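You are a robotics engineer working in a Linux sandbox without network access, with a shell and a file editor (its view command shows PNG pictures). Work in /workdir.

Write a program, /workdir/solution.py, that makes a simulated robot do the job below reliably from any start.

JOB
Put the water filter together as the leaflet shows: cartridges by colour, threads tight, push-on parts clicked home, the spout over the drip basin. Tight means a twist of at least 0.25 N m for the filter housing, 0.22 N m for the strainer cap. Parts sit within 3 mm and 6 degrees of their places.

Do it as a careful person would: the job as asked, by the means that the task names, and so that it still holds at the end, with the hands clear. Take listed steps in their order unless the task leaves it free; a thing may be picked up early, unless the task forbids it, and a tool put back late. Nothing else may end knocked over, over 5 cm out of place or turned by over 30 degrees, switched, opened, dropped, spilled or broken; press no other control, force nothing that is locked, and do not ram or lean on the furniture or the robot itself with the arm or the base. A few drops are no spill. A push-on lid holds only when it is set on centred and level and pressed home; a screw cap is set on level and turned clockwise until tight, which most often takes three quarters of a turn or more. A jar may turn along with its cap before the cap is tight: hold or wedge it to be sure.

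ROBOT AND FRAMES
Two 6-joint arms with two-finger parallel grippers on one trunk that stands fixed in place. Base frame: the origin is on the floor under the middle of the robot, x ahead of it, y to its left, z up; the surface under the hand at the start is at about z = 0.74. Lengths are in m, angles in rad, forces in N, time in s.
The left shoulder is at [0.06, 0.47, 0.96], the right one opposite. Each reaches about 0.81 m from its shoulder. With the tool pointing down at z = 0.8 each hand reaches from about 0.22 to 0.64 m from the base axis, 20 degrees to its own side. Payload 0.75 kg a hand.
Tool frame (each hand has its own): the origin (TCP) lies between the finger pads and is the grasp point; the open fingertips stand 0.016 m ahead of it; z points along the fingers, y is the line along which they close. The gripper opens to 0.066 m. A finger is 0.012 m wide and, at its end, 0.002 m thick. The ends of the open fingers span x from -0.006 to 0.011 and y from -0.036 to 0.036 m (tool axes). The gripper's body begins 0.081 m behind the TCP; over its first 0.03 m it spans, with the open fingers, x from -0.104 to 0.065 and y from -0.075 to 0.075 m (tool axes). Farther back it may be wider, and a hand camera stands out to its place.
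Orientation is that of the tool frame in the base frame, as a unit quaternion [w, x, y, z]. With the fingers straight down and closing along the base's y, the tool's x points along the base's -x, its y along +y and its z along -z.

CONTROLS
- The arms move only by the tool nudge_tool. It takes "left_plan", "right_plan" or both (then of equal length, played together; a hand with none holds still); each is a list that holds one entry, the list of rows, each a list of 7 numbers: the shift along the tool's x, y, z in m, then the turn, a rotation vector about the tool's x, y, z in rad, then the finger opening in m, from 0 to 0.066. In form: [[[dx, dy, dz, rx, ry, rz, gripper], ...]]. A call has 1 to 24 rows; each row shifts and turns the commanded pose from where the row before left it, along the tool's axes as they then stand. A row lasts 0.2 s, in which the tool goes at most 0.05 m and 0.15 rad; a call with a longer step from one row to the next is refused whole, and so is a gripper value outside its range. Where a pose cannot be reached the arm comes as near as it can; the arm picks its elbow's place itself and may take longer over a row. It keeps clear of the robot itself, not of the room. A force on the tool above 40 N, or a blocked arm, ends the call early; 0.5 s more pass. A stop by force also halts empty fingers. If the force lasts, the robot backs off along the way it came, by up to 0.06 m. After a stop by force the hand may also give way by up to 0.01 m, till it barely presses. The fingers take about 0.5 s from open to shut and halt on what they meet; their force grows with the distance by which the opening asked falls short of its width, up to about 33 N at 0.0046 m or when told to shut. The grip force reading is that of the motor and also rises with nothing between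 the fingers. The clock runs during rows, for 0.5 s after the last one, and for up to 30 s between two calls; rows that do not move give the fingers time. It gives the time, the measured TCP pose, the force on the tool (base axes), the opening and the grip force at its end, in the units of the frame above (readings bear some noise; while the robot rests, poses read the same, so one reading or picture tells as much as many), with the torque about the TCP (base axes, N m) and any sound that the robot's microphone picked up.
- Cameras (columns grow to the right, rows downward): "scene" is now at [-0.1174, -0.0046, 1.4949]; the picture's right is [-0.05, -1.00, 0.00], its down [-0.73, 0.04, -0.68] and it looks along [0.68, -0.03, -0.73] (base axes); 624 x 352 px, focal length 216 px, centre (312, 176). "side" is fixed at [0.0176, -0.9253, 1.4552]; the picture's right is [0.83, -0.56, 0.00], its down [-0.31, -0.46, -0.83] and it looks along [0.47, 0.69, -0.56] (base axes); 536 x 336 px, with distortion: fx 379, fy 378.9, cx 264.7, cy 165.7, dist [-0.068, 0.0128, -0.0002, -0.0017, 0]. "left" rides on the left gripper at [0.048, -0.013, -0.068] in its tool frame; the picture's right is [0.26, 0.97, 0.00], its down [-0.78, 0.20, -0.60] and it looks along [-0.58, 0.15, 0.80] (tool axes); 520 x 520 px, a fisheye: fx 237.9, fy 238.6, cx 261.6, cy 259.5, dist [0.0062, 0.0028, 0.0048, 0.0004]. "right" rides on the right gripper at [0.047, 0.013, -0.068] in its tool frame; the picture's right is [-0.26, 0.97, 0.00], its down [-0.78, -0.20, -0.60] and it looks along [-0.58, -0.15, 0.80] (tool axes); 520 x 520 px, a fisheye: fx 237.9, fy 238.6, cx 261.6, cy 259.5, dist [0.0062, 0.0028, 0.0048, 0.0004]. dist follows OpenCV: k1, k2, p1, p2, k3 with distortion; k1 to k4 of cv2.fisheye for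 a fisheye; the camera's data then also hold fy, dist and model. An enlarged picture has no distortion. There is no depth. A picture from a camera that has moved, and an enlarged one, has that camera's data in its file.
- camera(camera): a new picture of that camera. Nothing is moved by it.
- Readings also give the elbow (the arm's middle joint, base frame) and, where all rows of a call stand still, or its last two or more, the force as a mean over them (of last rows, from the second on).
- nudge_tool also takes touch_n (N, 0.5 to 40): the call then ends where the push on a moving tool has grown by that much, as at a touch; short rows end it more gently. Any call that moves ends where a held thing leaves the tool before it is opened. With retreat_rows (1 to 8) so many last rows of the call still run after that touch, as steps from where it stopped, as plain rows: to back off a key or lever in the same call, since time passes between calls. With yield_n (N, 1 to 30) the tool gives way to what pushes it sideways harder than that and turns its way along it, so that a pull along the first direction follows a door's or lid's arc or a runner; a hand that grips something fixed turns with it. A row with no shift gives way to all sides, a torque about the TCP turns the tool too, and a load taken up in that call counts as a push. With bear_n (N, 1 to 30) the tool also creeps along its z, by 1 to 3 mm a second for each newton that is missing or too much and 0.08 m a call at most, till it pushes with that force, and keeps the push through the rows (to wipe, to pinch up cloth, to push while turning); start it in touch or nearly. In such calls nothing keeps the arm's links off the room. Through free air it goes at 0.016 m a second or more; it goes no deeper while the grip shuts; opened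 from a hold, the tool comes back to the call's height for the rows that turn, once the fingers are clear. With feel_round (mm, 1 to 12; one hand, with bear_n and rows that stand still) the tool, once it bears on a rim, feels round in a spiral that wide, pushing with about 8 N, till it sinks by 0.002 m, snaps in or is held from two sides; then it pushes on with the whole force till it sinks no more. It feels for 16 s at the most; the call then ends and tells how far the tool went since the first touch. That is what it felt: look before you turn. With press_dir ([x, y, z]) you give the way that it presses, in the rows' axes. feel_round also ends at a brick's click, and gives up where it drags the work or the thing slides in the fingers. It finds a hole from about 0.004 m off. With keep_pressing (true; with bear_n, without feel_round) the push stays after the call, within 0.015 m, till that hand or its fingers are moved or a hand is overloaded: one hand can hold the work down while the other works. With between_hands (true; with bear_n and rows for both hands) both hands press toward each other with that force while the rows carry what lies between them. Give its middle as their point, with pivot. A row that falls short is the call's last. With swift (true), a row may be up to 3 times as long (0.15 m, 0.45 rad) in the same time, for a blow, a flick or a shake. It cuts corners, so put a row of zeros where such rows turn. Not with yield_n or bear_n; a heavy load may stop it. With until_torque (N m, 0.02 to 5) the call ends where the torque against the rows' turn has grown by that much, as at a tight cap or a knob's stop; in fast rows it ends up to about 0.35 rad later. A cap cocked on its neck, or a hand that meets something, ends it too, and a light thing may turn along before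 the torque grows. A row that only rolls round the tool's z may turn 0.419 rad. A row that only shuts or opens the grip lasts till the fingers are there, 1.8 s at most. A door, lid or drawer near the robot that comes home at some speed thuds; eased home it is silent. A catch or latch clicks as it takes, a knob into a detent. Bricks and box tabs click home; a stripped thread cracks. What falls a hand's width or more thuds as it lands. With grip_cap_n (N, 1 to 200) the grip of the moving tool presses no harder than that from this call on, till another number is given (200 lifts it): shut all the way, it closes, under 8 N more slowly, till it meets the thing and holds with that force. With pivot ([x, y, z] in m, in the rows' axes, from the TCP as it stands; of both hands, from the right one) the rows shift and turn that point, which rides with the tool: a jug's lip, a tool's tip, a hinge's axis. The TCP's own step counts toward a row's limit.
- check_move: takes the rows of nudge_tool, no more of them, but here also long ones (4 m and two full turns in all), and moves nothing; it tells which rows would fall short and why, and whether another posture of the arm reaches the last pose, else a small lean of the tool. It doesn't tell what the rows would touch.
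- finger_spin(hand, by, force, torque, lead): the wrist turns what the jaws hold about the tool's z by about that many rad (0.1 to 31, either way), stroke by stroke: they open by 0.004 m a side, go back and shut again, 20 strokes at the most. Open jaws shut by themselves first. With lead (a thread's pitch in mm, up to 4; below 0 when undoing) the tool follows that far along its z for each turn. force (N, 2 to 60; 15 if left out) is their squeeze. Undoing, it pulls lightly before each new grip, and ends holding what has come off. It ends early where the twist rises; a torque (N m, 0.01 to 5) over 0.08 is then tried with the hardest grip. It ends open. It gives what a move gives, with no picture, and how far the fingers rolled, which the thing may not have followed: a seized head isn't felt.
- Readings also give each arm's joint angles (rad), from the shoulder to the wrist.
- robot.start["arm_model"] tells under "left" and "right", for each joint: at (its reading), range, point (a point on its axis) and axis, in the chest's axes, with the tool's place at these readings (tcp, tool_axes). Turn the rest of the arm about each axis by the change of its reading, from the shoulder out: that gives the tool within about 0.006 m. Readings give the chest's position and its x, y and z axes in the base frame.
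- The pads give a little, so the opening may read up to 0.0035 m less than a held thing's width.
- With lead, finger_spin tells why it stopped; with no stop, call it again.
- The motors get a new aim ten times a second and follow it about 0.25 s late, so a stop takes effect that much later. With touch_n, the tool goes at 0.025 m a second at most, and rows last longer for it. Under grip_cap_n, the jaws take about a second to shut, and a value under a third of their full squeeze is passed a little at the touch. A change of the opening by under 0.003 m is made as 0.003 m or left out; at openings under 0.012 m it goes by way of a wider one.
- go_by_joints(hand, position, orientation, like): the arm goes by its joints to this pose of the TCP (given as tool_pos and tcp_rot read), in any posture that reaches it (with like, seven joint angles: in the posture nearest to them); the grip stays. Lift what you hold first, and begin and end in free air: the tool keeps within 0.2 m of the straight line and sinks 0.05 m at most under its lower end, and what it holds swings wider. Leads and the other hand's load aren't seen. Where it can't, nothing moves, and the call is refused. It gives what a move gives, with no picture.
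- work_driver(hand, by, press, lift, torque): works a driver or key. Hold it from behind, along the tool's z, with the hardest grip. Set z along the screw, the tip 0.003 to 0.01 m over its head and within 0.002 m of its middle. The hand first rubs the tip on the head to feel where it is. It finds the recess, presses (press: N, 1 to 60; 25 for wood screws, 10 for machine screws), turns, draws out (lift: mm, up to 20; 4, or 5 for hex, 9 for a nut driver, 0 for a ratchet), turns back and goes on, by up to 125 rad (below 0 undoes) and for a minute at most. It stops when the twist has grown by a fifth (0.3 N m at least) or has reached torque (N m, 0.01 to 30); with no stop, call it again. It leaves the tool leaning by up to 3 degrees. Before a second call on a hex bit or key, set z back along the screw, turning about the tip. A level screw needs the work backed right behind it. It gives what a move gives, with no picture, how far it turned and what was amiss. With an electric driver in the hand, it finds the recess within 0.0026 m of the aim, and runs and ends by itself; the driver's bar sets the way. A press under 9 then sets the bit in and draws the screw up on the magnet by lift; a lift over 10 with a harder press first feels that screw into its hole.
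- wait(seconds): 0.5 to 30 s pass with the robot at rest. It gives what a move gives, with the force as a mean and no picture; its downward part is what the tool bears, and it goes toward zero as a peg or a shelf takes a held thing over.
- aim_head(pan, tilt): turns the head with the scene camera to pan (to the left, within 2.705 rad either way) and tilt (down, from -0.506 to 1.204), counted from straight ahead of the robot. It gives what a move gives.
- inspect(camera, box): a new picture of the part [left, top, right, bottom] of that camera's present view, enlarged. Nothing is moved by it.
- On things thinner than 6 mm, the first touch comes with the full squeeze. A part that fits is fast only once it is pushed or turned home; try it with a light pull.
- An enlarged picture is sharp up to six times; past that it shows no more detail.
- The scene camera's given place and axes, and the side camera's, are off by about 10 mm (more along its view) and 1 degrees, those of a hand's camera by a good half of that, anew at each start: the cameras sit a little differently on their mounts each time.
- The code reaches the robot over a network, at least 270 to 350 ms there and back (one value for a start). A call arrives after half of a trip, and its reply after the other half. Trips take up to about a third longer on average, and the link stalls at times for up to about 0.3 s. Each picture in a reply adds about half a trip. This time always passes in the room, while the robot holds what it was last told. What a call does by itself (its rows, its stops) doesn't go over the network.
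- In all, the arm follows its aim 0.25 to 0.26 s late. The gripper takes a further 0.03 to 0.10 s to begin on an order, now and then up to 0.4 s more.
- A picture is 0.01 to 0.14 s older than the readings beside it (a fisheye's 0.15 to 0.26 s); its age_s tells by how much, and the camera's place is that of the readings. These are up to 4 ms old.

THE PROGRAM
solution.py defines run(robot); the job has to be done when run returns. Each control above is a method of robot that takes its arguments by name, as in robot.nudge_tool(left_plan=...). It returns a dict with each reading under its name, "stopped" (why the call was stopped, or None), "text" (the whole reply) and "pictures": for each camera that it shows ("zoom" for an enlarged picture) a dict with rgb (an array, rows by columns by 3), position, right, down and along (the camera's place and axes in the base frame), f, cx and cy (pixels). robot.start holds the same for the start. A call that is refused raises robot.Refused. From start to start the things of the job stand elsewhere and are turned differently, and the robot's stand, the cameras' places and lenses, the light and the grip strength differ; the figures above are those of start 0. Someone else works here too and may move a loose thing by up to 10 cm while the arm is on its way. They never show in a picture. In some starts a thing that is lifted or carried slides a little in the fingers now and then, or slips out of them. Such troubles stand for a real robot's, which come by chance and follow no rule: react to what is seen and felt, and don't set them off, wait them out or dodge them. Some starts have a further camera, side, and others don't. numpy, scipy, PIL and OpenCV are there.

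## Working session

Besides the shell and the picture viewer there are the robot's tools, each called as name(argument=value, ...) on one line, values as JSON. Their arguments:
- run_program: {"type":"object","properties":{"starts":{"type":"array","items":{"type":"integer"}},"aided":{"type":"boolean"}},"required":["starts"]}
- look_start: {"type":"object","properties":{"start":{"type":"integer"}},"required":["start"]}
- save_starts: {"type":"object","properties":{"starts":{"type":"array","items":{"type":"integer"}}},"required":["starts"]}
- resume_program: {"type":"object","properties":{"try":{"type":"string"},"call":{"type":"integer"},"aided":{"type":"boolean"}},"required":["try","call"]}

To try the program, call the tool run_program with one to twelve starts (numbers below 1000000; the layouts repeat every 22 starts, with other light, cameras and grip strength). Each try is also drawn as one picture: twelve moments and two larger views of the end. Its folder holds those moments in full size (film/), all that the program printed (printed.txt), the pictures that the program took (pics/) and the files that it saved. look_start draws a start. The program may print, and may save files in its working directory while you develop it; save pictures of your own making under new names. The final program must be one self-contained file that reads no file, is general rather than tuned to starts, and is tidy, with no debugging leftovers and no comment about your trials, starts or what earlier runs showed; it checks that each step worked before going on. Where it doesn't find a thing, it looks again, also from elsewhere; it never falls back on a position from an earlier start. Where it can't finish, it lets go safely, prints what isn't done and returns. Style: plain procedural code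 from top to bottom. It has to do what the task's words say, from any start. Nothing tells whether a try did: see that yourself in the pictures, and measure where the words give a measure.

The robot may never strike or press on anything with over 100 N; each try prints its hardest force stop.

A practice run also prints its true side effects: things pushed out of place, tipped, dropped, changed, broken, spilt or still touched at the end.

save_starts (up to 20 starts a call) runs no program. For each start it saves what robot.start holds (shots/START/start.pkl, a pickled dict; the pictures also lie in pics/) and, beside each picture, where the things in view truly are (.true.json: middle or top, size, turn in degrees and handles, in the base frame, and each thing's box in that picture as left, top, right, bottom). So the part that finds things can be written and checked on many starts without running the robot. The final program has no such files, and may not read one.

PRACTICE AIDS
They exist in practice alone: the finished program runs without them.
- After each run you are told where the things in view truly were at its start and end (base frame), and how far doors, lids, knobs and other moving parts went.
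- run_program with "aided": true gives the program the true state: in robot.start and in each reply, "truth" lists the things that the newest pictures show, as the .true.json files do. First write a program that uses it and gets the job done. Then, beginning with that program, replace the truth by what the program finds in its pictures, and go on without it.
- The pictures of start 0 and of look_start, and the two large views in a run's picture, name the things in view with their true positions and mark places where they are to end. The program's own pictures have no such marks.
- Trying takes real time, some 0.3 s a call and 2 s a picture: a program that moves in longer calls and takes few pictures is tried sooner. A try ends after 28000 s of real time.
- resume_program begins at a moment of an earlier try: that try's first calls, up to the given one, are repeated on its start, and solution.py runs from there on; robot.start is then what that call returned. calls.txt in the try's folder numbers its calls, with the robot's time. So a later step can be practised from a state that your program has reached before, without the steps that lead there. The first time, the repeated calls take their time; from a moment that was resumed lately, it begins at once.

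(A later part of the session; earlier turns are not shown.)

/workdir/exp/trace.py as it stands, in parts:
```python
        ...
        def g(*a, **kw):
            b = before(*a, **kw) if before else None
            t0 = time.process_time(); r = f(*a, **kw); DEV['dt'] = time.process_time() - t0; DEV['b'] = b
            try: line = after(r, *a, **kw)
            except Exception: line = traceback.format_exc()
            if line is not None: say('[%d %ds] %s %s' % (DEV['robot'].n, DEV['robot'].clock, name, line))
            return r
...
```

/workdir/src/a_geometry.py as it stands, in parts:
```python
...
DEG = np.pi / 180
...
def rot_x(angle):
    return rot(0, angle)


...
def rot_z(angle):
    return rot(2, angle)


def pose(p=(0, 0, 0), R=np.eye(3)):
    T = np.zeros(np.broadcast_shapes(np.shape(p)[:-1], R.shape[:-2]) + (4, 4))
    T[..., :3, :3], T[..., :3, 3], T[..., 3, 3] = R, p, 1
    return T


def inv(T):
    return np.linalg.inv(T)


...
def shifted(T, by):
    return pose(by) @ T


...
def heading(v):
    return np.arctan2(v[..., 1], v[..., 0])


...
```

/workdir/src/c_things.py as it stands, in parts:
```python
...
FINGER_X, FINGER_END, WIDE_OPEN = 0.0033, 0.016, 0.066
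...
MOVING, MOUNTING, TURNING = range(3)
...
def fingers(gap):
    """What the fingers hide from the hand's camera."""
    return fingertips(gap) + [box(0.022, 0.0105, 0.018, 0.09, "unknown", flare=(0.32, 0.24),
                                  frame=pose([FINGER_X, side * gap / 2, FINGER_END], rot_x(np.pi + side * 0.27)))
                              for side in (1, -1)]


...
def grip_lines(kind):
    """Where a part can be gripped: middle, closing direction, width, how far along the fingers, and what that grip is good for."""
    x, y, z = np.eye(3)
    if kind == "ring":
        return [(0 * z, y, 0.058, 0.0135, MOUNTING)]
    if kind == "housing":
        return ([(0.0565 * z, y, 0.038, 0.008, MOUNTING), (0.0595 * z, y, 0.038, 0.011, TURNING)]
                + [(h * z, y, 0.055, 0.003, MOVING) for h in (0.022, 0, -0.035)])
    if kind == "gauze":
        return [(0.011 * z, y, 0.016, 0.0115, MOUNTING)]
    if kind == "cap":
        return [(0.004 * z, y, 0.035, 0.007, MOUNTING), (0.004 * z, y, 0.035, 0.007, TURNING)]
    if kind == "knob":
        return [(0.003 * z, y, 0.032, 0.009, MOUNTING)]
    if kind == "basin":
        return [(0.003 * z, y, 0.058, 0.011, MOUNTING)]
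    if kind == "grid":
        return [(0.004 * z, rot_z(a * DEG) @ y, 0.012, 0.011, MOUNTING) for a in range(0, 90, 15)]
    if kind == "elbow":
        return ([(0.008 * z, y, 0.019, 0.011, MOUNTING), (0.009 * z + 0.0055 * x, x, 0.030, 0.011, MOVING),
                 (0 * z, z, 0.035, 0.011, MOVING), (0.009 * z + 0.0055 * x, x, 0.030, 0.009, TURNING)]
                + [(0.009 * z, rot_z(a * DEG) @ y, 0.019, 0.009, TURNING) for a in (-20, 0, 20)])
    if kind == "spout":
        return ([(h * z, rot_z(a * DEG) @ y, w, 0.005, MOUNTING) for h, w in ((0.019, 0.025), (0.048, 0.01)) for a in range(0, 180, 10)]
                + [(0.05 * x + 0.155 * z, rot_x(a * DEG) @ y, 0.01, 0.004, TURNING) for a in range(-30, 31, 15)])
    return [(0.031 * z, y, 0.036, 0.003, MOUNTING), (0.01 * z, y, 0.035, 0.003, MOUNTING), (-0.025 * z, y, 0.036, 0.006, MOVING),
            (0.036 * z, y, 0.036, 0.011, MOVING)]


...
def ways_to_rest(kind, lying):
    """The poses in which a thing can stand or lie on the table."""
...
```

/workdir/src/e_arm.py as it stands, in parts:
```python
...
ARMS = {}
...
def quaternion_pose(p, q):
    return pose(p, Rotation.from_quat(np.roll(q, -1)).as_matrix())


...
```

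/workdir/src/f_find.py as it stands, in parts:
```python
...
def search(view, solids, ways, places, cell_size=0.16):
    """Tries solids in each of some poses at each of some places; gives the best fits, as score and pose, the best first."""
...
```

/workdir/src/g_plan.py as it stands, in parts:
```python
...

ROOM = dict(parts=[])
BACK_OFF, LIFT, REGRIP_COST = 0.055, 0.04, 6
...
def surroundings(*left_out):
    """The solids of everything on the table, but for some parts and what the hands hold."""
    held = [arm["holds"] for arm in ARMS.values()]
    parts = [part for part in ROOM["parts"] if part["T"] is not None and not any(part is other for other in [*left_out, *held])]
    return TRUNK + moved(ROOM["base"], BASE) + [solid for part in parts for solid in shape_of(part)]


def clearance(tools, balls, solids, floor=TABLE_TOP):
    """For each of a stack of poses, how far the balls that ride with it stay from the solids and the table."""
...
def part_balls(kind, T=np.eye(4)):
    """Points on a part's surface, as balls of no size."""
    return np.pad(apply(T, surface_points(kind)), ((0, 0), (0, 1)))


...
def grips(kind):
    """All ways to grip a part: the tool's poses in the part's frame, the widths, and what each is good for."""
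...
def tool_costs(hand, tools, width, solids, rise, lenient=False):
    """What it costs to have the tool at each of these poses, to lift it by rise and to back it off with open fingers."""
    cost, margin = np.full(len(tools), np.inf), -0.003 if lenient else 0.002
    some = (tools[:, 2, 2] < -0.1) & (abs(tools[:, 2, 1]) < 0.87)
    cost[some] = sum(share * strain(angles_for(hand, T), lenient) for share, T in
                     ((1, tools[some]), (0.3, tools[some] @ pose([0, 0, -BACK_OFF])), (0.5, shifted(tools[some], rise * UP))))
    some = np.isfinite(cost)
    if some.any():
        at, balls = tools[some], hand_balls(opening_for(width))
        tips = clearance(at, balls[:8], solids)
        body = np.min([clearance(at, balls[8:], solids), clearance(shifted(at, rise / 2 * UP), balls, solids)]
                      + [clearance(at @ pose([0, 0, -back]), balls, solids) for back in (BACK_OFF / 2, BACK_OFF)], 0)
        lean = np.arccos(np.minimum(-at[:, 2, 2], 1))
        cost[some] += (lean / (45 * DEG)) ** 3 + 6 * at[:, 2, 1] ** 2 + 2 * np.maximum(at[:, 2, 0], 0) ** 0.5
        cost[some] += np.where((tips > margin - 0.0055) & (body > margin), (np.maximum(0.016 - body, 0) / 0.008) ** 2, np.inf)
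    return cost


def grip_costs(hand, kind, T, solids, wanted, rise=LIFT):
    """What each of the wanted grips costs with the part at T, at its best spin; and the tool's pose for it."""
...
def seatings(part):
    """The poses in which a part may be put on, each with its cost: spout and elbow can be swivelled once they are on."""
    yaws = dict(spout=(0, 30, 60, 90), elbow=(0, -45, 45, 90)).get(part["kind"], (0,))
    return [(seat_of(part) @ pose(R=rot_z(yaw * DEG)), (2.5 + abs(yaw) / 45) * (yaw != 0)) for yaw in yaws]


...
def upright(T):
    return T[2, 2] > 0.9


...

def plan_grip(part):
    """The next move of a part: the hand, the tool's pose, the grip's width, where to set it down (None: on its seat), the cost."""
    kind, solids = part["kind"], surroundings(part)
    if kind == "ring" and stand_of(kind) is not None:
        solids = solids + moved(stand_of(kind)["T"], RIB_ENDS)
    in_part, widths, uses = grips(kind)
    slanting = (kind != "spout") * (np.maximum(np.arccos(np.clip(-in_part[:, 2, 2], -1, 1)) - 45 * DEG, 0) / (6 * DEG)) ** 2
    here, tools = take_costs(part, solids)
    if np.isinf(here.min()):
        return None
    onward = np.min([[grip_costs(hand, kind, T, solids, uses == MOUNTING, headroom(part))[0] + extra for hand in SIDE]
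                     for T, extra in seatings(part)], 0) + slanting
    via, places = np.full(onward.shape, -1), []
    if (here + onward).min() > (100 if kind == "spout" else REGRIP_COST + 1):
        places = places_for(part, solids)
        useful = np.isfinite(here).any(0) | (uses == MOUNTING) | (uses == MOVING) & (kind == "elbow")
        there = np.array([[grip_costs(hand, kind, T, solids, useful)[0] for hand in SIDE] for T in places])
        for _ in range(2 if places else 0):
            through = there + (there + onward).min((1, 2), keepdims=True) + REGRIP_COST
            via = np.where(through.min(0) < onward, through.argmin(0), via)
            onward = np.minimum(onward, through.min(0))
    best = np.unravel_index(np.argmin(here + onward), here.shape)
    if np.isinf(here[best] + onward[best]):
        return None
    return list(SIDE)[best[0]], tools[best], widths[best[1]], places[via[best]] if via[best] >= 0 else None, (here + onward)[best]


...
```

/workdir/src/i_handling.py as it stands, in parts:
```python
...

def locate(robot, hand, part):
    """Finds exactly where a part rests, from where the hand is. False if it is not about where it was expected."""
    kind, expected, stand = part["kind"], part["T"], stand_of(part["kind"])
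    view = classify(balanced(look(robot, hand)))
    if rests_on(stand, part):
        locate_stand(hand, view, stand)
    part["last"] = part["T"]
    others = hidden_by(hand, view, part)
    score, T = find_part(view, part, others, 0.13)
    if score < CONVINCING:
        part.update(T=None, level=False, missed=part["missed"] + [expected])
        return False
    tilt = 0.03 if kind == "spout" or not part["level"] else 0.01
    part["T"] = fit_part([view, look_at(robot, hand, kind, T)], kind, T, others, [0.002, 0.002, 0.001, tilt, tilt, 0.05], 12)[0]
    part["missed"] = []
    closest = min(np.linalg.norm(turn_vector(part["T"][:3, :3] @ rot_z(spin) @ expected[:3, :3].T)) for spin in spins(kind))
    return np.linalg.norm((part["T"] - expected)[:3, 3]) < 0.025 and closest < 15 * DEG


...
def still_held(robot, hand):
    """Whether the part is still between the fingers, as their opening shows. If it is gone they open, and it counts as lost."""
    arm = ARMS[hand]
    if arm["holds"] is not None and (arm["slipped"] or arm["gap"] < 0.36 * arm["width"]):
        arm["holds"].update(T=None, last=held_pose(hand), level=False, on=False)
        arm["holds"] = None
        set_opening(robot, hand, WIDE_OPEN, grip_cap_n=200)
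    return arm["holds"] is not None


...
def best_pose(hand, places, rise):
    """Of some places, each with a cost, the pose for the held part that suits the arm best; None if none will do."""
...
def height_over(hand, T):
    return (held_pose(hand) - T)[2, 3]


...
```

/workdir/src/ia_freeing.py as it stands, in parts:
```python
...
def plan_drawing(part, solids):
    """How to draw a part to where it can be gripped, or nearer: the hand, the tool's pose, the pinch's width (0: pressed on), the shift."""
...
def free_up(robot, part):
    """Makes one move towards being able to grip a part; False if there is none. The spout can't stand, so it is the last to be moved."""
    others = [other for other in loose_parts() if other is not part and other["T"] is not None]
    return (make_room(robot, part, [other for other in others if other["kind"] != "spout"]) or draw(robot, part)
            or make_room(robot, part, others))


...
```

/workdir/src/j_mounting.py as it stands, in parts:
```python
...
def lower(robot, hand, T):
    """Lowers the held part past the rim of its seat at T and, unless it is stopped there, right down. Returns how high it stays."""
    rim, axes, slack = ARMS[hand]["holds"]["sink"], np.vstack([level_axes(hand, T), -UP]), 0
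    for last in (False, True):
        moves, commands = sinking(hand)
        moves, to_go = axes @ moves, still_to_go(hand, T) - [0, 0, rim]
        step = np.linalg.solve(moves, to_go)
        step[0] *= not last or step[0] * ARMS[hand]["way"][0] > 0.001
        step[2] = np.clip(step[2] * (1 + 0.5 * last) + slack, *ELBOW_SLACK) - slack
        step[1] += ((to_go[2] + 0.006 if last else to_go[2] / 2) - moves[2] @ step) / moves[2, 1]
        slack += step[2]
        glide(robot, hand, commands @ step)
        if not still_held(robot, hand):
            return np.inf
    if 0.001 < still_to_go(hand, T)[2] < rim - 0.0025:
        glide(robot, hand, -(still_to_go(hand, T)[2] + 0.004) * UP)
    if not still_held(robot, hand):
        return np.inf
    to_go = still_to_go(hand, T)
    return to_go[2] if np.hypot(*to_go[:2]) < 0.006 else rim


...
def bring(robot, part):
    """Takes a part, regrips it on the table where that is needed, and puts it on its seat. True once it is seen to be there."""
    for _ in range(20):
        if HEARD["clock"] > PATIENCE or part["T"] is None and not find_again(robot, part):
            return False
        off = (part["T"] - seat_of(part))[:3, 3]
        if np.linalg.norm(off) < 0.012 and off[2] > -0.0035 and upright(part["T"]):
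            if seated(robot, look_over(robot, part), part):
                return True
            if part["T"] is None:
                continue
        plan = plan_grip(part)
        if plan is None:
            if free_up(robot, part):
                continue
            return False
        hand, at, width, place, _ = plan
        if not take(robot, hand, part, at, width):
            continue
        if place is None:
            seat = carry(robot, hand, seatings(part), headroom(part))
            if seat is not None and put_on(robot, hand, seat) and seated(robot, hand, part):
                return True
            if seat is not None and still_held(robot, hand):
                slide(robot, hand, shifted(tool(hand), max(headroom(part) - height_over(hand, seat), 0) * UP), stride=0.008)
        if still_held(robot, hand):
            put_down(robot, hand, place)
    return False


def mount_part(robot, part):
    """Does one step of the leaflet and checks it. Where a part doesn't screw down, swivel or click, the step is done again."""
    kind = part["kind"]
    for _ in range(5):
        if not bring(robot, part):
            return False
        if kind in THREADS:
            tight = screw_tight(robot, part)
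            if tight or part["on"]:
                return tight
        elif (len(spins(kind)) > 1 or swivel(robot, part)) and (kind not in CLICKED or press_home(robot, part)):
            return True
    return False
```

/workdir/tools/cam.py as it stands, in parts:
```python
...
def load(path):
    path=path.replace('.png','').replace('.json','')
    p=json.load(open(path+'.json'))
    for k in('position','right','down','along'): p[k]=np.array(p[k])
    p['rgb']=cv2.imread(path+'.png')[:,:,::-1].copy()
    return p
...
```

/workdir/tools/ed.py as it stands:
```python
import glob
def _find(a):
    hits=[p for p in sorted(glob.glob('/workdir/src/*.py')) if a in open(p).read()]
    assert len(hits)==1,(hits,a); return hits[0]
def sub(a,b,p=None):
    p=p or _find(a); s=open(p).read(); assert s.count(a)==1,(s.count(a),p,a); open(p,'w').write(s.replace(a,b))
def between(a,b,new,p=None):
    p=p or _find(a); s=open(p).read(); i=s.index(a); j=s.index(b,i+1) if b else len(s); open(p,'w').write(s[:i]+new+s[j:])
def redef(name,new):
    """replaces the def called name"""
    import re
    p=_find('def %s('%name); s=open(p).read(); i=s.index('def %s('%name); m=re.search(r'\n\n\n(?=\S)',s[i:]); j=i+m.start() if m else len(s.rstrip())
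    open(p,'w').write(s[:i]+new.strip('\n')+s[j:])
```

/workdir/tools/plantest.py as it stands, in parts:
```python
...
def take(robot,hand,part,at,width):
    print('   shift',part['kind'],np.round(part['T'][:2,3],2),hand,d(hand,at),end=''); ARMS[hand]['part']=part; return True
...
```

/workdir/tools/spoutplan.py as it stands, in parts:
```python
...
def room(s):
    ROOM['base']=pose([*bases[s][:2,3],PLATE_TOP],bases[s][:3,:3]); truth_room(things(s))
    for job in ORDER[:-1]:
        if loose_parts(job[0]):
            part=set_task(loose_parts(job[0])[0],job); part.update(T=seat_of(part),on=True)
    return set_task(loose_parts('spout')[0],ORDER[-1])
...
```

```bash
cd /workdir; for d in 025_start110 025_start116 025_start124 027_start140 027_start145 027_start147 028_start146 028_start153 028_start149; do echo "== $d"; grep -B3 -A2 -m2 'LOST' runs/$d/log.txt | cut -c1-150; done
```

```text
== 025_start110
[87 217s] take True gap 27.6 true 272 -81 779 t0 y12
   [92] nudge_tool stopped=stopped in row 3 (left hand): the held thing left the tool; the commanded pose is now the   
[93 228s] slide HELD BACK (0.2 0.1 -1.1)
[94 230s] still_held LOST
[103 239s] survey 3s ring(555 58 775)
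[103 239s] find_again ring (555 58 775)
== 025_start116
[69 187s] put_down (298 -2 742)
[69 187s] plan_grip ring (298 -2 742) left w58 14/-6 via None c2.2
[83 217s] push 4 F (-1 0 11) moved (0.3 -0.5 -0.1)
[86 223s] still_held LOST
[86 223s] take False gap 65.5 true 293 4 742 t0 y-58
[95 231s] survey 3s ring(281 -3 775)
== 025_start124
[133 327s] take True gap 27.7 true 343 -58 780 t0 y-71
   [138] nudge_tool stopped=stopped in row 4 (left hand): the held thing left the tool; the commanded pose is now the   
[139 339s] slide HELD BACK (-2.8 2.4 -5.6)
[140 341s] still_held LOST
[149 349s] survey 4s ring(550 77 776)
[149 349s] find_again ring (550 77 776)
== 027_start140
[119 288s] line_up NONE
   [120] nudge_tool stopped=stopped in row 4 (right hand): the held thing left the tool; the commanded pose is now the  
[121 292s] slide HELD BACK (1.0 0.5 2.1)
[122 294s] still_held LOST
[131 303s] survey 4s ring(565 43 776)
[131 303s] find_again ring (565 43 776)
--
[135 317s] plan_grip ring (390 -446 759) right w58 22/-56 via None c3.0
   [145] nudge_tool stopped=stopped in row 7 (right hand): the held thing left the tool; the commanded pose is now the  
[146 344s] slide HELD BACK (1.0 -0.5 0.4)
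[147 346s] still_held LOST
[147 346s] take False gap 65.7 true 376 -453 759 t0 y-112
[155 351s] survey 4s ring(390 -443 755)
== 027_start145
[195 405s] slide HELD BACK (-7.0 -4.7 -37.9)
[195 405s] take True gap 45.8 true 553 -108 776 t0 y-19
   [196] nudge_tool stopped=stopped in row 4 (right hand): the held thing left the tool; the commanded pose is now the  
[198 411s] still_held LOST
[206 417s] survey 13s ring(554 -107 774) housingNone
[206 417s] find_again ring (554 -107 774)
== 027_start147
[98 248s] plan_grip ring (492 -302 758) right w58 37/-43 via None c5.2
   [107] nudge_tool stopped=stopped in row 7 (right hand): the held thing left the tool; the commanded pose is now the  
[108 277s] slide HELD BACK (-0.3 -0.3 -0.8)
[109 279s] still_held LOST
[109 279s] take False gap 66.0 true 488 -300 759 t0 y-94
[117 285s] survey 4s ring(493 -303 754)
--
[860 1873s] lower 7/146 c10 3.9 of 9 (-0.2 4.1 24.8)(0.2 -0.4 18.2)(3.1 -0.7 3.9) true 498 -149 800 t12 y90
[864 1878s] see_grip (-7.0 -1.1 0.6)(0.8 2.0 1.1)
   [870] nudge_tool stopped=stopped in row 5 (right hand): the held thing left the tool; the commanded pose is now the  
[872 1904s] still_held LOST
[872 1904s] lower 5/140 c7 inf of 9 (-1.2 2.9 23.7)(-2.0 0.2 15.3)(1.6 -1.5 5.6) true 489 -148 795 t0 y90
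[880 1911s] survey 12s grid(490 -148 799)
== 028_start146
[81 216s] take True gap 27.2 true 266 -61 780 t0 y-57
   [86] nudge_tool stopped=stopped in row 4 (left hand): the held thing left the tool; the commanded pose is now the   
[87 228s] slide HELD BACK (-1.3 0.9 -3.8)
[88 230s] still_held LOST
[97 238s] survey 4s ring(567 156 775)
[97 238s] find_again ring (567 156 775)
== 028_start153
[115 280s] take True gap 27.8 true 477 -278 800 t0 y-90
   [133] nudge_tool stopped=stopped in row 4 (right hand): the held thing left the tool; the commanded pose is now the  
[134 310s] slide HELD BACK (2.9 -3.3 1.2)
[135 311s] still_held LOST
[135 311s] line_up NONE
[144 321s] survey 3s ring(552 33 776)
--
[198 434s] plan_grip carbon (515 380 783) left w36 30/41 via None c1.3
   [206] nudge_tool stopped=stopped in row 6 (left hand): the held thing left the tool; the commanded pose is now the   
[207 454s] slide HELD BACK (1.7 0.9 -1.8)
[208 456s] still_held LOST
[208 456s] take False gap 66.0 true 519 381 784 t0 y-94
[216 461s] survey 4s carbon(513 384 783)
== 028_start149
[51 135s] plan_grip ring (484 -442 758) right w58 0/75 via (360 -30 742) c8.6
[59 164s] take True gap 26.9 true 481 -448 798 t0 y-91
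   [60] nudge_tool stopped=stopped in row 10 (right hand): the held thing left the tool; the commanded pose is now th  
[62 170s] still_held LOST
[62 170s] put_down None
[70 176s] survey 5s ring(483 -287 759)t17 ring(492 -257 746)t8
[70 176s] find_again ring (483 -287 759)t17
[70 176s] plan_grip ring (483 -287 759)t17 right w58 13/-55 via (360 -30 742) c9.7
[80 211s] take True gap 28.1 true 480 -293 762 t22 y-94
[82 219s] still_held LOST
[82 219s] put_down None
[91 227s] survey 3s ring(485 -290 759)t17
```

```bash
cd /workdir; python3 - <<'E'
import glob,re,collections
ex=collections.defaultdict(list)
for d in sorted(glob.glob('runs/02[578]_start*')):
    kind=None
    for l in open(d+'/log.txt'):
        m=re.search(r'plan_grip (\w+) ',l)
        if m: kind=m[1]
        m=re.search(r'lower \S+ c\d+ (\S+) of (\d+) (.*)',l)
        if m:
            z=float(re.findall(r'\(([^)]*)\)',m[3])[-1].split()[2]); ex[kind].append((round(z-int(m[2]),1),d[-3:]))
for k,v in ex.items(): print(k,len(v),sorted(v)[-8:])
E
for d in runs/02[78]_start*; do echo -n "${d: -3}: "; awk '{print $2}' $d/lowerlog.txt | uniq -c | awk '$1>3{printf "%s:%s ",$2,$1}'; echo; done
```

```text
ring 68 [(-1.5, '113'), (-1.5, '113'), (-1.2, '149'), (-1.1, '113'), (-1.0, '132'), (-0.8, '145'), (-0.3, '150'), (1.5, '150')]
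sediment 23 [(-19.4, '124'), (-19.4, '140'), (-19.2, '110'), (-18.8, '113'), (-3.0, '132'), (-2.8, '140'), (-2.7, '134'), (-0.8, '150')]
carbon 23 [(-19.1, '116'), (-18.9, '112'), (-18.9, '124'), (-18.8, '151'), (-2.9, '145'), (-2.6, '145'), (-2.2, '116'), (-0.5, '112')]
membrane 20 [(-19.7, '141'), (-19.7, '153'), (-19.6, '116'), (-19.5, '124'), (-19.4, '150'), (-19.3, '111'), (-19.1, '112'), (-2.2, '124')]
housing 68 [(1.9, '146'), (1.9, '146'), (1.9, '146'), (2.0, '146'), (2.1, '146'), (2.5, '146'), (2.9, '146'), (3.2, '146')]
gauze 26 [(-2.4, '146'), (-2.2, '112'), (-2.2, '153'), (-2.1, '112'), (-1.9, '110'), (-1.7, '110'), (-1.3, '112'), (-1.0, '132')]
cap 20 [(-6.5, '141'), (-6.3, '111'), (-6.2, '124'), (-6.2, '150'), (-6.1, '147'), (-6.0, '116'), (-0.6, '150'), (-0.5, '141')]
knob 35 [(-1.4, '116'), (-1.4, '140'), (-1.3, '124'), (-1.3, '146'), (-1.2, '116'), (-1.2, '147'), (-0.9, '110'), (-0.6, '146')]
elbow 63 [(0.4, '151'), (0.4, '151'), (0.4, '151'), (0.6, '132'), (0.6, '151'), (0.6, '151'), (0.6, '151'), (0.7, '111')]
basin 21 [(-3.9, '112'), (-3.8, '144'), (-3.5, '147'), (-3.3, '116'), (-1.1, '140'), (0.0, '140'), (0.1, '124'), (0.9, '112')]
grid 190 [(1.6, '110'), (1.6, '110'), (1.6, '110'), (1.7, '110'), (1.9, '110'), (2.0, '110'), (2.0, '110'), (2.0, '110')]
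spout 26 [(0.0, '112'), (15.2, '132'), (15.9, '132'), (17.0, '132'), (17.6, '132'), (19.8, '132'), (20.5, '132'), (22.8, '132')]
137: 
140: 
141: elbow:4 
144: 
145: ring:5 knob:4 
147: 
132: ring:5 elbow:6 spout:7 
134: 
146: housing:15 
149: 
150: ring:5 grid:9 
151: ring:4 elbow:16 
152: 
153: grid:4 
```

```bash
cd /workdir; awk '/knob True =====/{f=1} f; /elbow True =====/{exit}' runs/028_start151/log.txt | cut -c1-150; awk '/membrane True =====/{f=1} f; /housing True =====/{n++; if(n==3) exit}' runs/028_start146/log.txt | grep -v "see_base\|screwed_down\|widest" | cut -c1-150 | head -50
```

```text
[687 1467s] mount_part knob True =====
[687 1467s] plan_grip elbow (393 318 751)t96 left w30 43/-146 via (300 -60 758) c13.4 5s
[709 1518s] put_down (297 -62 758)
[709 1518s] plan_grip elbow (297 -62 758) left w19 22/36 via None c1.6
[720 1539s] take True gap 20.4 true 293 -59 795 t0 y-27
[731 1560s] lower 22/-51 c6 15.0 of 15 (0.2 3.7 30.0)(-0.8 0.6 22.7)(3.8 -5.0 8.6) true 476 134 804 t20 y-90
[735 1564s] see_grip (0.1 -0.1 -0.8)(1.0 20.6 -1.2)
[741 1584s] lower 43/-51 c8 13.1 of 15 (-0.6 4.9 29.9)(-2.4 0.0 21.3)(1.1 -1.9 13.1) true 476 137 806 t7 y-90
[745 1589s] see_grip (-0.8 0.6 -0.8)(0.2 6.1 0.2)
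[750 1600s] lower 49/-51 c7 15.3 of 15 (1.1 3.2 30.1)(1.0 1.4 23.7)(3.3 -1.8 15.3) true 479 135 808 t6 y-90
[754 1604s] see_grip (0.0 0.1 0.1)(0.5 7.3 -0.4)
[759 1615s] lower 57/-52 c7 13.7 of 15 (0.8 3.4 28.9)(-0.1 0.3 21.8)(0.7 -1.3 13.7) true 476 138 807 t5 y-90
[763 1620s] see_grip (-0.0 -0.1 -0.7)(-0.1 3.0 -0.0)
[768 1628s] lower 60/-52 c7 14.0 of 15 (1.1 2.0 29.0)(0.5 2.3 22.8)(0.4 1.0 14.0) true 477 138 807 t3 y-89
[772 1633s] see_grip (2.0 -0.2 1.9)(-7.1 1.2 -0.7)
[777 1644s] lower 62/-60 c7 15.4 of 15 (2.0 2.3 29.7)(0.5 1.7 22.4)(1.8 1.5 15.4) true 479 140 808 t0 y-90
[783 1654s] lower 62/-60 c4 15.4 of 15 (3.4 3.6 30.2)(2.5 3.6 22.5)(2.8 3.0 15.4) true 480 140 808 t0 y-90
[792 1668s] lower 62/-60 c7 15.6 of 15 (1.7 3.0 29.6)(0.4 0.2 21.8)(1.8 -0.9 15.6) true 479 137 808 t0 y-90
[798 1677s] lower 62/-61 c4 15.3 of 15 (3.5 2.3 28.9)(1.9 2.0 21.4)(3.0 1.3 15.3) true 479 138 808 t0 y-90
[804 1687s] lower 61/-60 c4 15.6 of 15 (1.3 2.1 28.8)(-0.1 2.0 22.2)(0.7 1.4 15.6) true 479 140 808 t0 y-90
[810 1696s] lower 62/-61 c4 15.2 of 15 (3.5 2.1 29.6)(1.9 1.8 22.7)(3.5 1.4 15.2) true 480 139 808 t0 y-90
[816 1706s] lower 62/-60 c4 15.4 of 15 (1.1 3.9 29.8)(0.6 4.1 22.5)(1.6 3.2 15.4) true 480 139 808 t0 y-90
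[822 1716s] lower 62/-61 c4 15.1 of 15 (2.7 2.9 30.3)(1.0 0.2 21.8)(1.4 -0.0 15.1) true 478 138 808 t0 y-91
[831 1729s] lower 62/-60 c7 15.2 of 15 (1.8 3.0 29.2)(0.7 3.0 22.0)(2.0 2.2 15.2) true 478 141 808 t0 y-90
[840 1743s] lower 62/-60 c7 15.6 of 15 (0.9 3.3 29.9)(-0.1 0.3 22.0)(2.2 -1.2 15.6) true 479 135 808 t0 y-90
[850 1759s] lower 62/-60 c7 0.9 of 15 (1.2 2.9 29.5)(0.2 2.8 23.1)(-0.4 1.7 0.9) 
[855 1764s] seated True (0.1 0.1 0.6) t0.7 turn -1 true 476 139 793 t0 y-90 bias (0.3 -0.0 0.6)
[855 1764s] pressing_pose left 0/39
   [861] nudge_tool  heard=snap 
[862 1782s] push 20 F (-4 3 19) moved (-0.7 0.0 -1.2)
[864 1786s] press_home True true 476 139 792 t0 y-89
[864 1786s] mount_part elbow True =====
[258 562s] mount_part membrane True =====
[258 562s] plan_grip housing (549 545 769)t89 left w38 44/80 via None c4.3
[258 562s] plan_grip housing (393 416 770)t89 left w38 48/78 via None c5.5
[258 562s] plan_grip housing (732 414 768)t89 left w55 21/7 via (330 -90 769)t90 c15.4 5s
[258 562s] plan_grip housing (549 545 769)t89 left w38 44/80 via None c4.3
[272 603s] see_grip (-1.9 0.5 -1.7)(-0.2 1.0 0.5)
[278 617s] lower 46/17 c3 3.4 of 2 (-2.4 4.2 16.4)(-2.0 -0.7 7.8)(1.3 0.2 3.4) true 559 80 852 t0 y161
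[290 637s] lower 45/17 c10 3.5 of 2 (-2.7 4.3 16.9)(-1.3 -1.7 8.4)(0.6 0.3 3.5) true 559 80 852 t0 y161
[296 647s] lower 45/17 c4 3.3 of 2 (-0.7 3.7 18.1)(-2.0 -0.2 9.7)(1.2 0.5 3.3) true 559 79 852 t0 y160
[302 658s] lower 44/16 c4 3.9 of 2 (-0.2 2.9 19.1)(-0.5 -0.5 10.7)(0.6 -0.0 3.9) true 560 79 852 t0 y160
[311 672s] lower 43/17 c7 3.4 of 2 (-1.3 2.8 15.8)(-1.8 0.3 8.9)(-0.4 0.6 3.4) true 560 79 852 t0 y160
[320 687s] lower 43/17 c7 3.9 of 2 (-2.9 2.9 17.0)(-3.5 0.7 8.4)(-0.3 -0.4 3.9) true 559 80 852 t0 y159
[329 702s] lower 42/17 c7 3.9 of 2 (-2.8 2.8 16.6)(-3.9 1.5 6.6)(0.0 0.1 3.9) true 558 81 852 t0 y159
[335 712s] lower 42/16 c4 4.1 of 2 (-1.6 3.4 19.5)(-1.9 0.2 11.7)(-1.4 -0.0 4.1) true 559 81 852 t0 y159
[344 727s] lower 41/17 c7 4.0 of 2 (-2.0 1.5 17.6)(-2.8 0.3 9.8)(1.1 0.7 4.0) true 559 81 852 t0 y158
[350 737s] lower 41/17 c4 4.5 of 2 (-1.1 1.3 19.6)(-1.5 -0.1 10.5)(0.1 -0.4 4.5) true 559 81 852 t0 y159
[359 752s] lower 40/17 c7 4.9 of 2 (-1.3 3.2 16.5)(-1.9 1.6 10.7)(0.5 -0.5 4.9) true 559 81 852 t0 y158
[368 767s] lower 40/17 c7 5.2 of 2 (-3.2 3.0 16.7)(-2.8 0.3 7.7)(-1.0 0.4 5.2) true 559 81 852 t0 y158
[372 771s] see_grip (1.7 -0.0 5.1)(0.0 -1.9 0.1)
[380 786s] lower 38/18 c10 0.0 of 2 (-2.2 3.7 16.2)(-1.9 1.0 8.7)(-0.8 -0.5 0.0) 
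[385 792s] seated True (-0.9 -0.2 -0.1) t0.2 turn 20 true 559 81 852 t0 y158 bias (-0.2 -0.4 0.2)
[449 929s] mount_part housing True =====
[449 929s] plan_grip housing (393 416 770)t89 left w38 48/78 via None c5.7
[449 929s] plan_grip housing (732 414 768)t89 left w55 21/7 via (330 -90 769)t90 c15.3 6s
[449 929s] plan_grip housing (393 416 770)t89 left w38 48/78 via None c5.7
[471 988s] lower 45/20 c3 -0.5 of 2 (-2.6 4.7 17.2)(-3.1 0.3 7.4)(0.1 -0.2 -0.5) 
[476 994s] seated True (-0.9 -0.2 0.2) t0.3 turn -10 true 558 166 852 t0 y-168 bias (-0.4 0.3 0.2)
[532 1123s] mount_part housing True =====
[532 1123s] plan_grip housing (732 414 768)t89 left w55 24/-9 via (300 -90 769)t90 c12.7 6s
[553 1175s] put_down (300 -96 769)t90
[553 1175s] plan_grip housing (300 -96 769)t90 right w38 45/47 via None c5.3
[574 1228s] lower 45/-2 c3 0.4 of 2 (-1.2 3.6 15.5)(-2.5 -0.4 8.2)(0.8 -1.7 0.4) 
[579 1233s] seated True (-0.0 -0.8 -0.7) t0.3 turn -30 true 561 -3 852 t0 y-141 bias (-0.1 0.4 0.5)
[670 1409s] mount_part housing True =====
```

```bash
cd /workdir; tar czf src_028.tgz src; cat > /tmp/e1.py <<'E'
exec(open('/workdir/tools/ed.py').read())
between('''        return ([(h * z, rot_z(a * DEG) @ y, w, 0.005, MOUNTING)''','''    return [(0.031 * z''',
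'''        return ([(0.054 * z, rot_z(a * DEG) @ y, 0.01, 0.005, MOUNTING) for a in range(0, 180, 10)]
                + [(0.05 * x + 0.155 * z, rot_x(a * DEG) @ y, 0.01, 0.004, TURNING) for a in range(-30, 31, 15)]
                + [(0.1 * z, x, 0.01, 0.008, MOVING), (0.05 * x + 0.156 * z, z, 0.01, 0.008, MOVING)])
''')
sub('spout=(0, 30, 60, 90)','spout=(0, 30, 60, 90, 120)')
sub('ROOM = dict(parts=[])','ROOM = dict(parts=[], failed=[])')
sub('''    """What it costs to have the tool at each of these poses, to lift it by rise and to back it off with open fingers."""''',
'''    """What it costs to have the tool at each of these poses, to lift it by rise and to back it off with open fingers.

    Poses like one that has already failed in this step cost more, so that another way is tried.
    """''')
sub('''    return cost


def grip_costs''','''    for off in [inv(T) @ tools for T in ROOM["failed"]]:
        cost += 3 * np.exp(-np.sum(off[:, :3, 3] ** 2, 1) / 0.03 ** 2 - 2 * (4 - np.trace(off, axis1=1, axis2=2)))
    return cost


def grip_costs''')
sub('''    slanting = (kind != "spout") * (np.maximum(np.arccos(np.clip(-in_part[:, 2, 2], -1, 1)) - 45 * DEG, 0) / (6 * DEG)) ** 2
''','')
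sub('''    in_part, widths, uses = grips(kind)
''','''    _, widths, uses = grips(kind)
''')
sub('''for T, extra in seatings(part)], 0) + slanting''','''for T, extra in seatings(part)], 0) + shakiness(kind)''')
sub('''def plan_grip(part):''','''def shakiness(kind):
    """What each grip costs for letting a part pivot in the fingers: a slanting grip does, and on the spout one across its bend."""
    tools = grips(kind)[0]
    if kind == "spout":
        return (np.maximum(np.arcsin(np.minimum(abs(tools[:, 1, 1]), 1)) - 20 * DEG, 0) / (15 * DEG)) ** 2
    return (np.maximum(np.arccos(np.clip(-tools[:, 2, 2], -1, 1)) - 45 * DEG, 0) / (6 * DEG)) ** 2


def plan_grip(part):''')
sub('''    """Whether the part is still between the fingers, as their opening shows. If it is gone they open, and it counts as lost."""''',
'''    """Whether the fingers hold the part where they should, as their opening shows. If not they open, and it counts as lost."""''')
sub('''(arm["slipped"] or arm["gap"] < 0.36 * arm["width"])''','''(arm["slipped"] or not 0.36 * arm["width"] < arm["gap"] < arm["width"] + 0.007)''')
sub('''        if not still_held(robot, hand):
            return False
        if height < (0.009''','''        if not still_held(robot, hand) or height_over(hand, seen) > part["sink"] + 0.008:
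            return False
        if height < (0.009''')
sub('''        if not take(robot, hand, part, at, width):
            continue
''','''        if not take(robot, hand, part, at, width):
            ROOM["failed"].append(at)
            continue
''')
sub('''            if seat is not None and still_held(robot, hand):
''','''            if seat is not None and still_held(robot, hand):
                ROOM["failed"].append(seat @ inv(ARMS[hand]["grip"]))
''')
sub('''    kind = part["kind"]
    for _ in range(5):''','''    kind, ROOM["failed"] = part["kind"], []
    for _ in range(5):''')
E
python3 /tmp/e1.py; sed -i 's/arms,room,_,heard=pickle.load(open(folder(r)+.\/ck_%d.pkl.%n,.rb.)); ARMS.update(arms); ROOM.update(room)/&/' tools/dev.py; time SHOW=spout python3 tools/plantest.py 12 0 2 4 10 11 12 16 20 2>&1 | cut -c1-230
```

```text
Still running in the background as job /tmp/bash_jobs.1000/8b27a0b37faf (pid 14377).
```

```bash
cat /tmp/bash_jobs.1000/8b27a0b37faf/stdout | grep -v "^   shift\|^   draw" | cut -c1-260; tail -5 /tmp/bash_jobs.1000/8b27a0b37faf/stderr
```

```text
--- layout 0 [ 0.56 -0.02] 19
spout    0.67,-0.36 | r w10 36/-28 (0.8) > 37/-21 (1.2) swivel -119:15 16/30 press r 37/62  2s
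--- layout 2 [ 0.55 -0.08] 19
spout    0.70,-0.36 | r w10 37/-7 (1.0) > 37/-22 (2.8) swivel -90:12 0/-17 press r 37/68  1s
--- layout 4 [0.54 0.03] 19
spout    0.78,-0.29 | r w10 53/-16 (3.3) > 52/24 (3.5) swivel -119:15 36/48 press r 37/58  1s
--- layout 10 [ 0.55 -0.06] 19
spout    0.67,-0.40 | r w10 37/-15 (1.2) > 37/-20 (2.6) swivel -90:12 7/74 press r 37/66  1s
--- layout 11 [0.57 0.04] 19
spout    0.69,-0.20 | r w10 37/-25 (1.3) > 37/-1 (1.4) swivel -119:15 41/51 press r 37/58  1s
--- layout 12 [0.57 0.02] 19
spout    0.77,-0.27 | r w10 53/-16 (3.8) > 52/19 (4.4) swivel -119:15 21/50 press r 37/59  1s
--- layout 16 [ 0.57 -0.08] 19
spout    0.75,-0.34 | r w10 37/2 (1.4) > 37/-22 (2.5) swivel -90:12 7/72 press r 37/68  1s
--- layout 20 [0.57 0.04] 19
spout    0.78,-0.29 | r w10 53/-19 (3.2) > 52/17 (4.9) swivel -119:15 41/51 press r 37/58  1s

real	12m32.499s
user	12m16.524s
sys	0m10.661s
```

```bash
cd /workdir; grep -c "shift spout" /tmp/bash_jobs.1000/8b27a0b37faf/stdout; grep "^   shift\|^   draw\|^---" /tmp/bash_jobs.1000/8b27a0b37faf/stdout | cut -c1-90 | head -50; cat > /tmp/e2.py <<'E'
exec(open('/workdir/tools/ed.py').read())
sub('''            if free_up(robot, part):
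                continue
            return False
        hand, at, width, place, _ = plan''','''            if not free_up(robot, part):
                lose(part, part["T"])
            continue
        hand, at, width, place, _ = plan''')
sub('''        part.update(T=None, level=False, missed=part["missed"] + [expected])
''','''        lose(part, expected)
''')
sub('''def locate(robot, hand, part):''','''def lose(part, T):
    """Notes that a part has to be looked for again, since it couldn't be seen or got at where it was thought to be."""
    part.update(T=None, last=part["T"], level=False, missed=part["missed"] + [T])


def locate(robot, hand, part):''')
E
python3 /tmp/e2.py
cat > tools/spoutlying.py <<'E'
import sys; sys.argv,A=sys.argv[:1],sys.argv[1:]
src=open('/workdir/tools/spoutplan.py').read().split("if __name__")[0]; exec(src)
rng=np.random.default_rng(int(A[0])); import time
for n in range(int(A[1])):
    s=int(rng.integers(22)); part=room(s); solids=surroundings(part)
    while True:
        ways=ways_to_rest('spout',True); T=shifted(ways[rng.integers(len(ways))],[rng.uniform(.45,.8),rng.uniform(-.45,-.1),0])
        if clearance(T[None],part_balls('spout'),solids,-1)[0]>0.002: break
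    part['T']=T; line='%d (%.2f %.2f) h%4d:'%(s,*T[:2,3],heading(T[:3,2])/DEG); t0=time.time()
    for k in range(5):
        plan=plan_grip(part)
        if plan is None:
            p=plan_drawing(part,surroundings(part)); line+=' NONE draw %s'%(p is not None); break
        hand,at,w,place,c=plan; g=inv(part['T'])@at@pose([FINGER_X,0,0.006])
        ARMS[hand].update(holds=part,grip=inv(at)@part['T'],width=w); goal=best_pose(hand,seatings(part) if place is None else [(place,0)],LIFT); T2=goal@inv(ARMS[hand]['grip']); ARMS[hand]['holds']=None
        line+=' | %s g%d,%d %s>%s c%.0f'%(hand[0],g[0,3]*1e3,g[2,3]*1e3,d(hand,at),d(hand,T2),c)+('' if place is None else ' @%.2f,%.2f'%tuple(place[:2,3]))
        part['T']=goal
        if place is None: break
    print(line,'%.0fs'%(time.time()-t0),flush=True)
E
(python3 tools/spoutlying.py 1 12 > /tmp/l1.txt 2>&1 &) ; python3 tools/spoutlying.py 2 12; sleep 15; cat /tmp/l1.txt
```

```text
0
--- layout 0 [ 0.56 -0.02] 19
   draw housing [0.8  0.44] ('left', '45/12', 0, array([-0.04,  0.  ])) 1s
   draw housing [0.78 0.44] ('left', '37/-2', 0, array([-0.04,  0.  ])) 2s
--- layout 2 [ 0.55 -0.08] 19
   draw elbow [0.72 0.18] NONE 0s
   draw elbow [0.72 0.18] ('left', '52/23', 0.048, array([-0.038,  0.014])) 0s
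--- layout 4 [0.54 0.03] 19
--- layout 10 [ 0.55 -0.06] 19
   draw basin [ 0.72 -0.56] ('right', '29/30', 0, array([-0.038, -0.014])) 2s
--- layout 11 [0.57 0.04] 19
--- layout 12 [0.57 0.02] 19
--- layout 16 [ 0.57 -0.08] 19
--- layout 20 [0.57 0.04] 19
18 (0.66 -0.20) h-127: | r g0,53 33/30>59/62^ c7 1s
2 (0.69 -0.15) h-127: | r g0,53 34/43>59/58^ c9 0s
19 (0.76 -0.24) h  60: NONE draw False 0s
9 (0.62 -0.21) h -37: | r g0,54 21/-32>21/-168 c23 @0.36,-0.00 | r g0,53 18/-13>75/59^ c9 3s
18 (0.79 -0.37) h  45: NONE draw True 0s
11 (0.64 -0.44) h -15: | r g0,54 19/-16>19/-63 c17 @0.24,-0.00 | r g0,53 25/116^>67/58 c8 3s
15 (0.77 -0.18) h -67: NONE draw False 0s
6 (0.55 -0.45) h -30: | r g0,53 10/150^>82/57 c11 0s
0 (0.79 -0.29) h -37: NONE draw False 0s
5 (0.73 -0.43) h  37: NONE draw True 2s
19 (0.67 -0.42) h -82: | r g50,156 8/40>8/18 c21 @0.30,0.03 | r g0,53 40/76>52/-34^ c12 3s
21 (0.79 -0.43) h 180: | r g0,53 33/-3>59/59^ c7 0s
10 (0.78 -0.40) h  97: NONE draw True 1s
18 (0.56 -0.30) h  52: | r g0,54 4/30>4/-59 c20 @0.24,-0.06 | r g0,53 33/120^>59/-28 c13 3s
6 (0.61 -0.40) h  -7: | r g0,54 12/-13>12/120 c16 @0.39,-0.00 | r g0,53 33/-59>59/57^ c7 3s
6 (0.79 -0.11) h -97: NONE draw False 0s
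10 (0.73 -0.38) h -45: NONE draw False 1s
15 (0.75 -0.15) h -52: NONE draw False 0s
18 (0.67 -0.17) h-112: | r g0,53 40/44>52/62^ c7 0s
4 (0.46 -0.21) h 142: | r g0,53 40/-77^>52/-26 c12 0s
12 (0.58 -0.34) h-120: | r g0,53 40/50^>52/59 c7 0s
3 (0.51 -0.31) h -67: | r g0,53 40/100^>52/57 c7 0s
15 (0.69 -0.40) h  30: | r g0,54 28/4^>28/-121^ c29 @0.30,-0.00 | r g0,53 40/77>52/-32^ c12 3s
16 (0.79 -0.18) h  30: NONE draw False 0s
```

```bash
cd /workdir; cat > /tmp/q.py <<'E'
exec(open('/workdir/tools/dev.py').read())
import collections
res=collections.defaultdict(list)
for d in sorted(glob.glob('runs/02[578]_start*')):
    C={c['n']:c for c in pickle.load(open(d+'/calls.pkl','rb'))}; seen=set()
    for l in open(d+'/lowerlog.txt'):
        n,kind,hand,o,c,h=l.split()[:6]; r=C[int(n)]['reply']
        T=quaternion_pose(r[hand+'_tool_pos'],r[hand+'_tcp_rot'])
        res[kind,bool(T[2,0]>0.15)].append((d[-3:],o,float(h)))
for k,v in sorted(res.items()): print(k,len(v),'ok',sum(x[2]<3 for x in v), v if k[0]=='spout' else '')
E
python3 /tmp/q.py; awk '/grid True =====/{f=1} f' runs/025_start124/log.txt | cut -c1-160 | head -20
```

```text
('basin', False) 21 ok 18 
('cap', False) 20 ok 18 
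('carbon', False) 23 ok 19 
('elbow', False) 63 ok 17 
('gauze', False) 26 ok 13 
('grid', False) 190 ok 19 
('housing', False) 58 ok 45 
('housing', True) 10 ok 10 
('knob', False) 35 ok 18 
('membrane', False) 20 ok 19 
('ring', False) 68 ok 33 
('sediment', False) 23 ok 19 
('spout', False) 17 ok 14 [('111', '46/-27', -0.8), ('116', '58/-31', 1.4), ('124', '54/-36', -4.7), ('137', '45/-35', 0.3), ('140', '45/-31', -1.0), ('141', '45/-31', 0.4), ('144', '60/-41', 18.3), ('144', '59/-40', 13.2), ('144', '67/-41', -0.0), ('145', '52/-31', -0.0), ('147', '45/-31', -0.3), ('146', '52/-35', -0.0), ('150', '45/-13', -0.8), ('151', '44/-21', -1.4), ('152', '64/-41', 13.1), ('152', '44/-32', -1.7), ('153', '45/-32', -1.4)]
('spout', True) 9 ok 1 [('112', '52/27', 19.0), ('112', '52/27', 0.8), ('132', '51/-39', 19.0), ('132', '51/-39', 19.0), ('132', '51/-38', 19.0), ('132', '51/-39', 19.0), ('132', '50/-39', 19.0), ('132', '50/-39', 41.8), ('132', '50/-39', 19.0)]
[919 1956s] mount_part grid True =====
[919 1956s] plan_grip spout (361 31 754)t93 right w10 40/33 via None c11.9
[935 1992s] see_grip (10.0 -1.3 30.9)(1.2 1.9 0.4)
[939 2004s] see_base HIDDEN
[945 2025s] lower 54/-36 c10 -4.7 of 19 (0.6 3.2 34.1)(-1.5 -0.1 23.1)(-0.1 -0.5 -4.7) 
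[950 2030s] seated False None true 521 -122 820 t39 y-27
[959 2040s] survey 30s spoutNone
[971 2217s] find_again spout (680 235 754)t93
[971 2217s] plan_grip spout (680 235 754)t93 NONE
[984 2262s] locate False (673 258 754)t91 -> None
[984 2262s] draw spout left 29/-15 w0 (-20 35) (680 235 754)t93 true 540 -144 767 t95 y42 -> None true 540 -144 767 t95 y42
[992 2271s] survey 35s spoutNone
[996 2341s] find_again spout (827 266 753)t92
[996 2341s] plan_grip spout (827 266 753)t92 NONE
[996 2341s] draw spout NONE (827 266 753)t92 true 540 -144 767 t95 y42 -> (827 266 753)t92 true 540 -144 767 t95 y42
[996 2341s] mount_part spout False =====
end [998] 2362s cpu 510
```

```bash
cd /workdir; cat > /tmp/e3.py <<'E'
exec(open('/workdir/tools/ed.py').read())
redef('shakiness','''
def mounting_costs(kind):
    """What each grip costs for putting a part on. A part pivots in a slanting grip, the spout in one across its bend;
    and a camera on top of the hand can't see past the spout to its seat."""
    tools = grips(kind)[0]
    if kind == "spout":
        return (np.maximum(np.arcsin(np.minimum(abs(tools[:, 1, 1]), 1)) - 20 * DEG, 0) / (15 * DEG)) ** 2 + 16 * (tools[:, 2, 0] > 0)
    return (np.maximum(np.arccos(np.clip(-tools[:, 2, 2], -1, 1)) - 45 * DEG, 0) / (6 * DEG)) ** 2
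''')
sub('+ shakiness(kind)','+ mounting_costs(kind)')
sub('(100 if kind == "spout" else REGRIP_COST + 1)','(100 if kind == "spout" and upright(part["T"]) else REGRIP_COST + 1)')
E
python3 /tmp/e3.py; (python3 tools/spoutlying.py 1 12 > /tmp/l1.txt 2>&1 &) ; python3 tools/spoutlying.py 2 12 | grep -v NONE; sleep 25; grep -v NONE /tmp/l1.txt; ls exp; cat exp/resume*.py 2>/dev/null | head -30
```

```text
18 (0.66 -0.20) h-127: | r g0,53 40/30^>52/61 c7 3s
2 (0.69 -0.15) h-127: | r g0,53 34/43^>59/58 c10 3s
9 (0.62 -0.21) h -37: | r g0,54 21/-32>21/-168 c25 @0.36,-0.00 | r g0,53 18/-13^>75/59 c10 6s
11 (0.64 -0.44) h -15: | r g0,54 19/-16>19/-63 c17 @0.24,-0.00 | r g0,53 25/116^>67/58 c8 6s
6 (0.55 -0.45) h -30: | r g0,53 10/150^>82/57 c11 3s
19 (0.67 -0.42) h -82: | r g50,156 8/40>8/18 c21 @0.30,0.03 | r g0,53 33/76^>59/-34 c12 6s
21 (0.79 -0.43) h 180: | r g0,53 34/-18^>59/69 c11 3s
18 (0.56 -0.30) h  52: | r g0,54 4/30>4/-59 c20 @0.24,-0.06 | r g0,53 33/120^>59/-28 c13 6s
6 (0.61 -0.40) h  -7: | r g0,54 12/-13>12/-153 c18 @0.27,-0.00 | r g0,53 48/27^>45/56 c9 6s
18 (0.67 -0.17) h-112: | r g0,53 40/44^>52/61 c7 0s
4 (0.46 -0.21) h 142: | r g0,53 40/-77^>52/-26 c12 3s
12 (0.58 -0.34) h-120: | r g0,53 40/50^>52/59 c7 3s
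3 (0.51 -0.31) h -67: | r g0,53 40/100^>52/57 c7 0s
15 (0.69 -0.40) h  30: | r g0,54 28/4^>28/-121^ c29 @0.30,-0.00 | r g0,53 33/78^>59/-32 c12 6s
devlog.py
e1.py
e2.py
e3.py
e4.py
e5.py
e6.py
e7.py
lib0.py
sol_027.py
survey.py
trace.py
```

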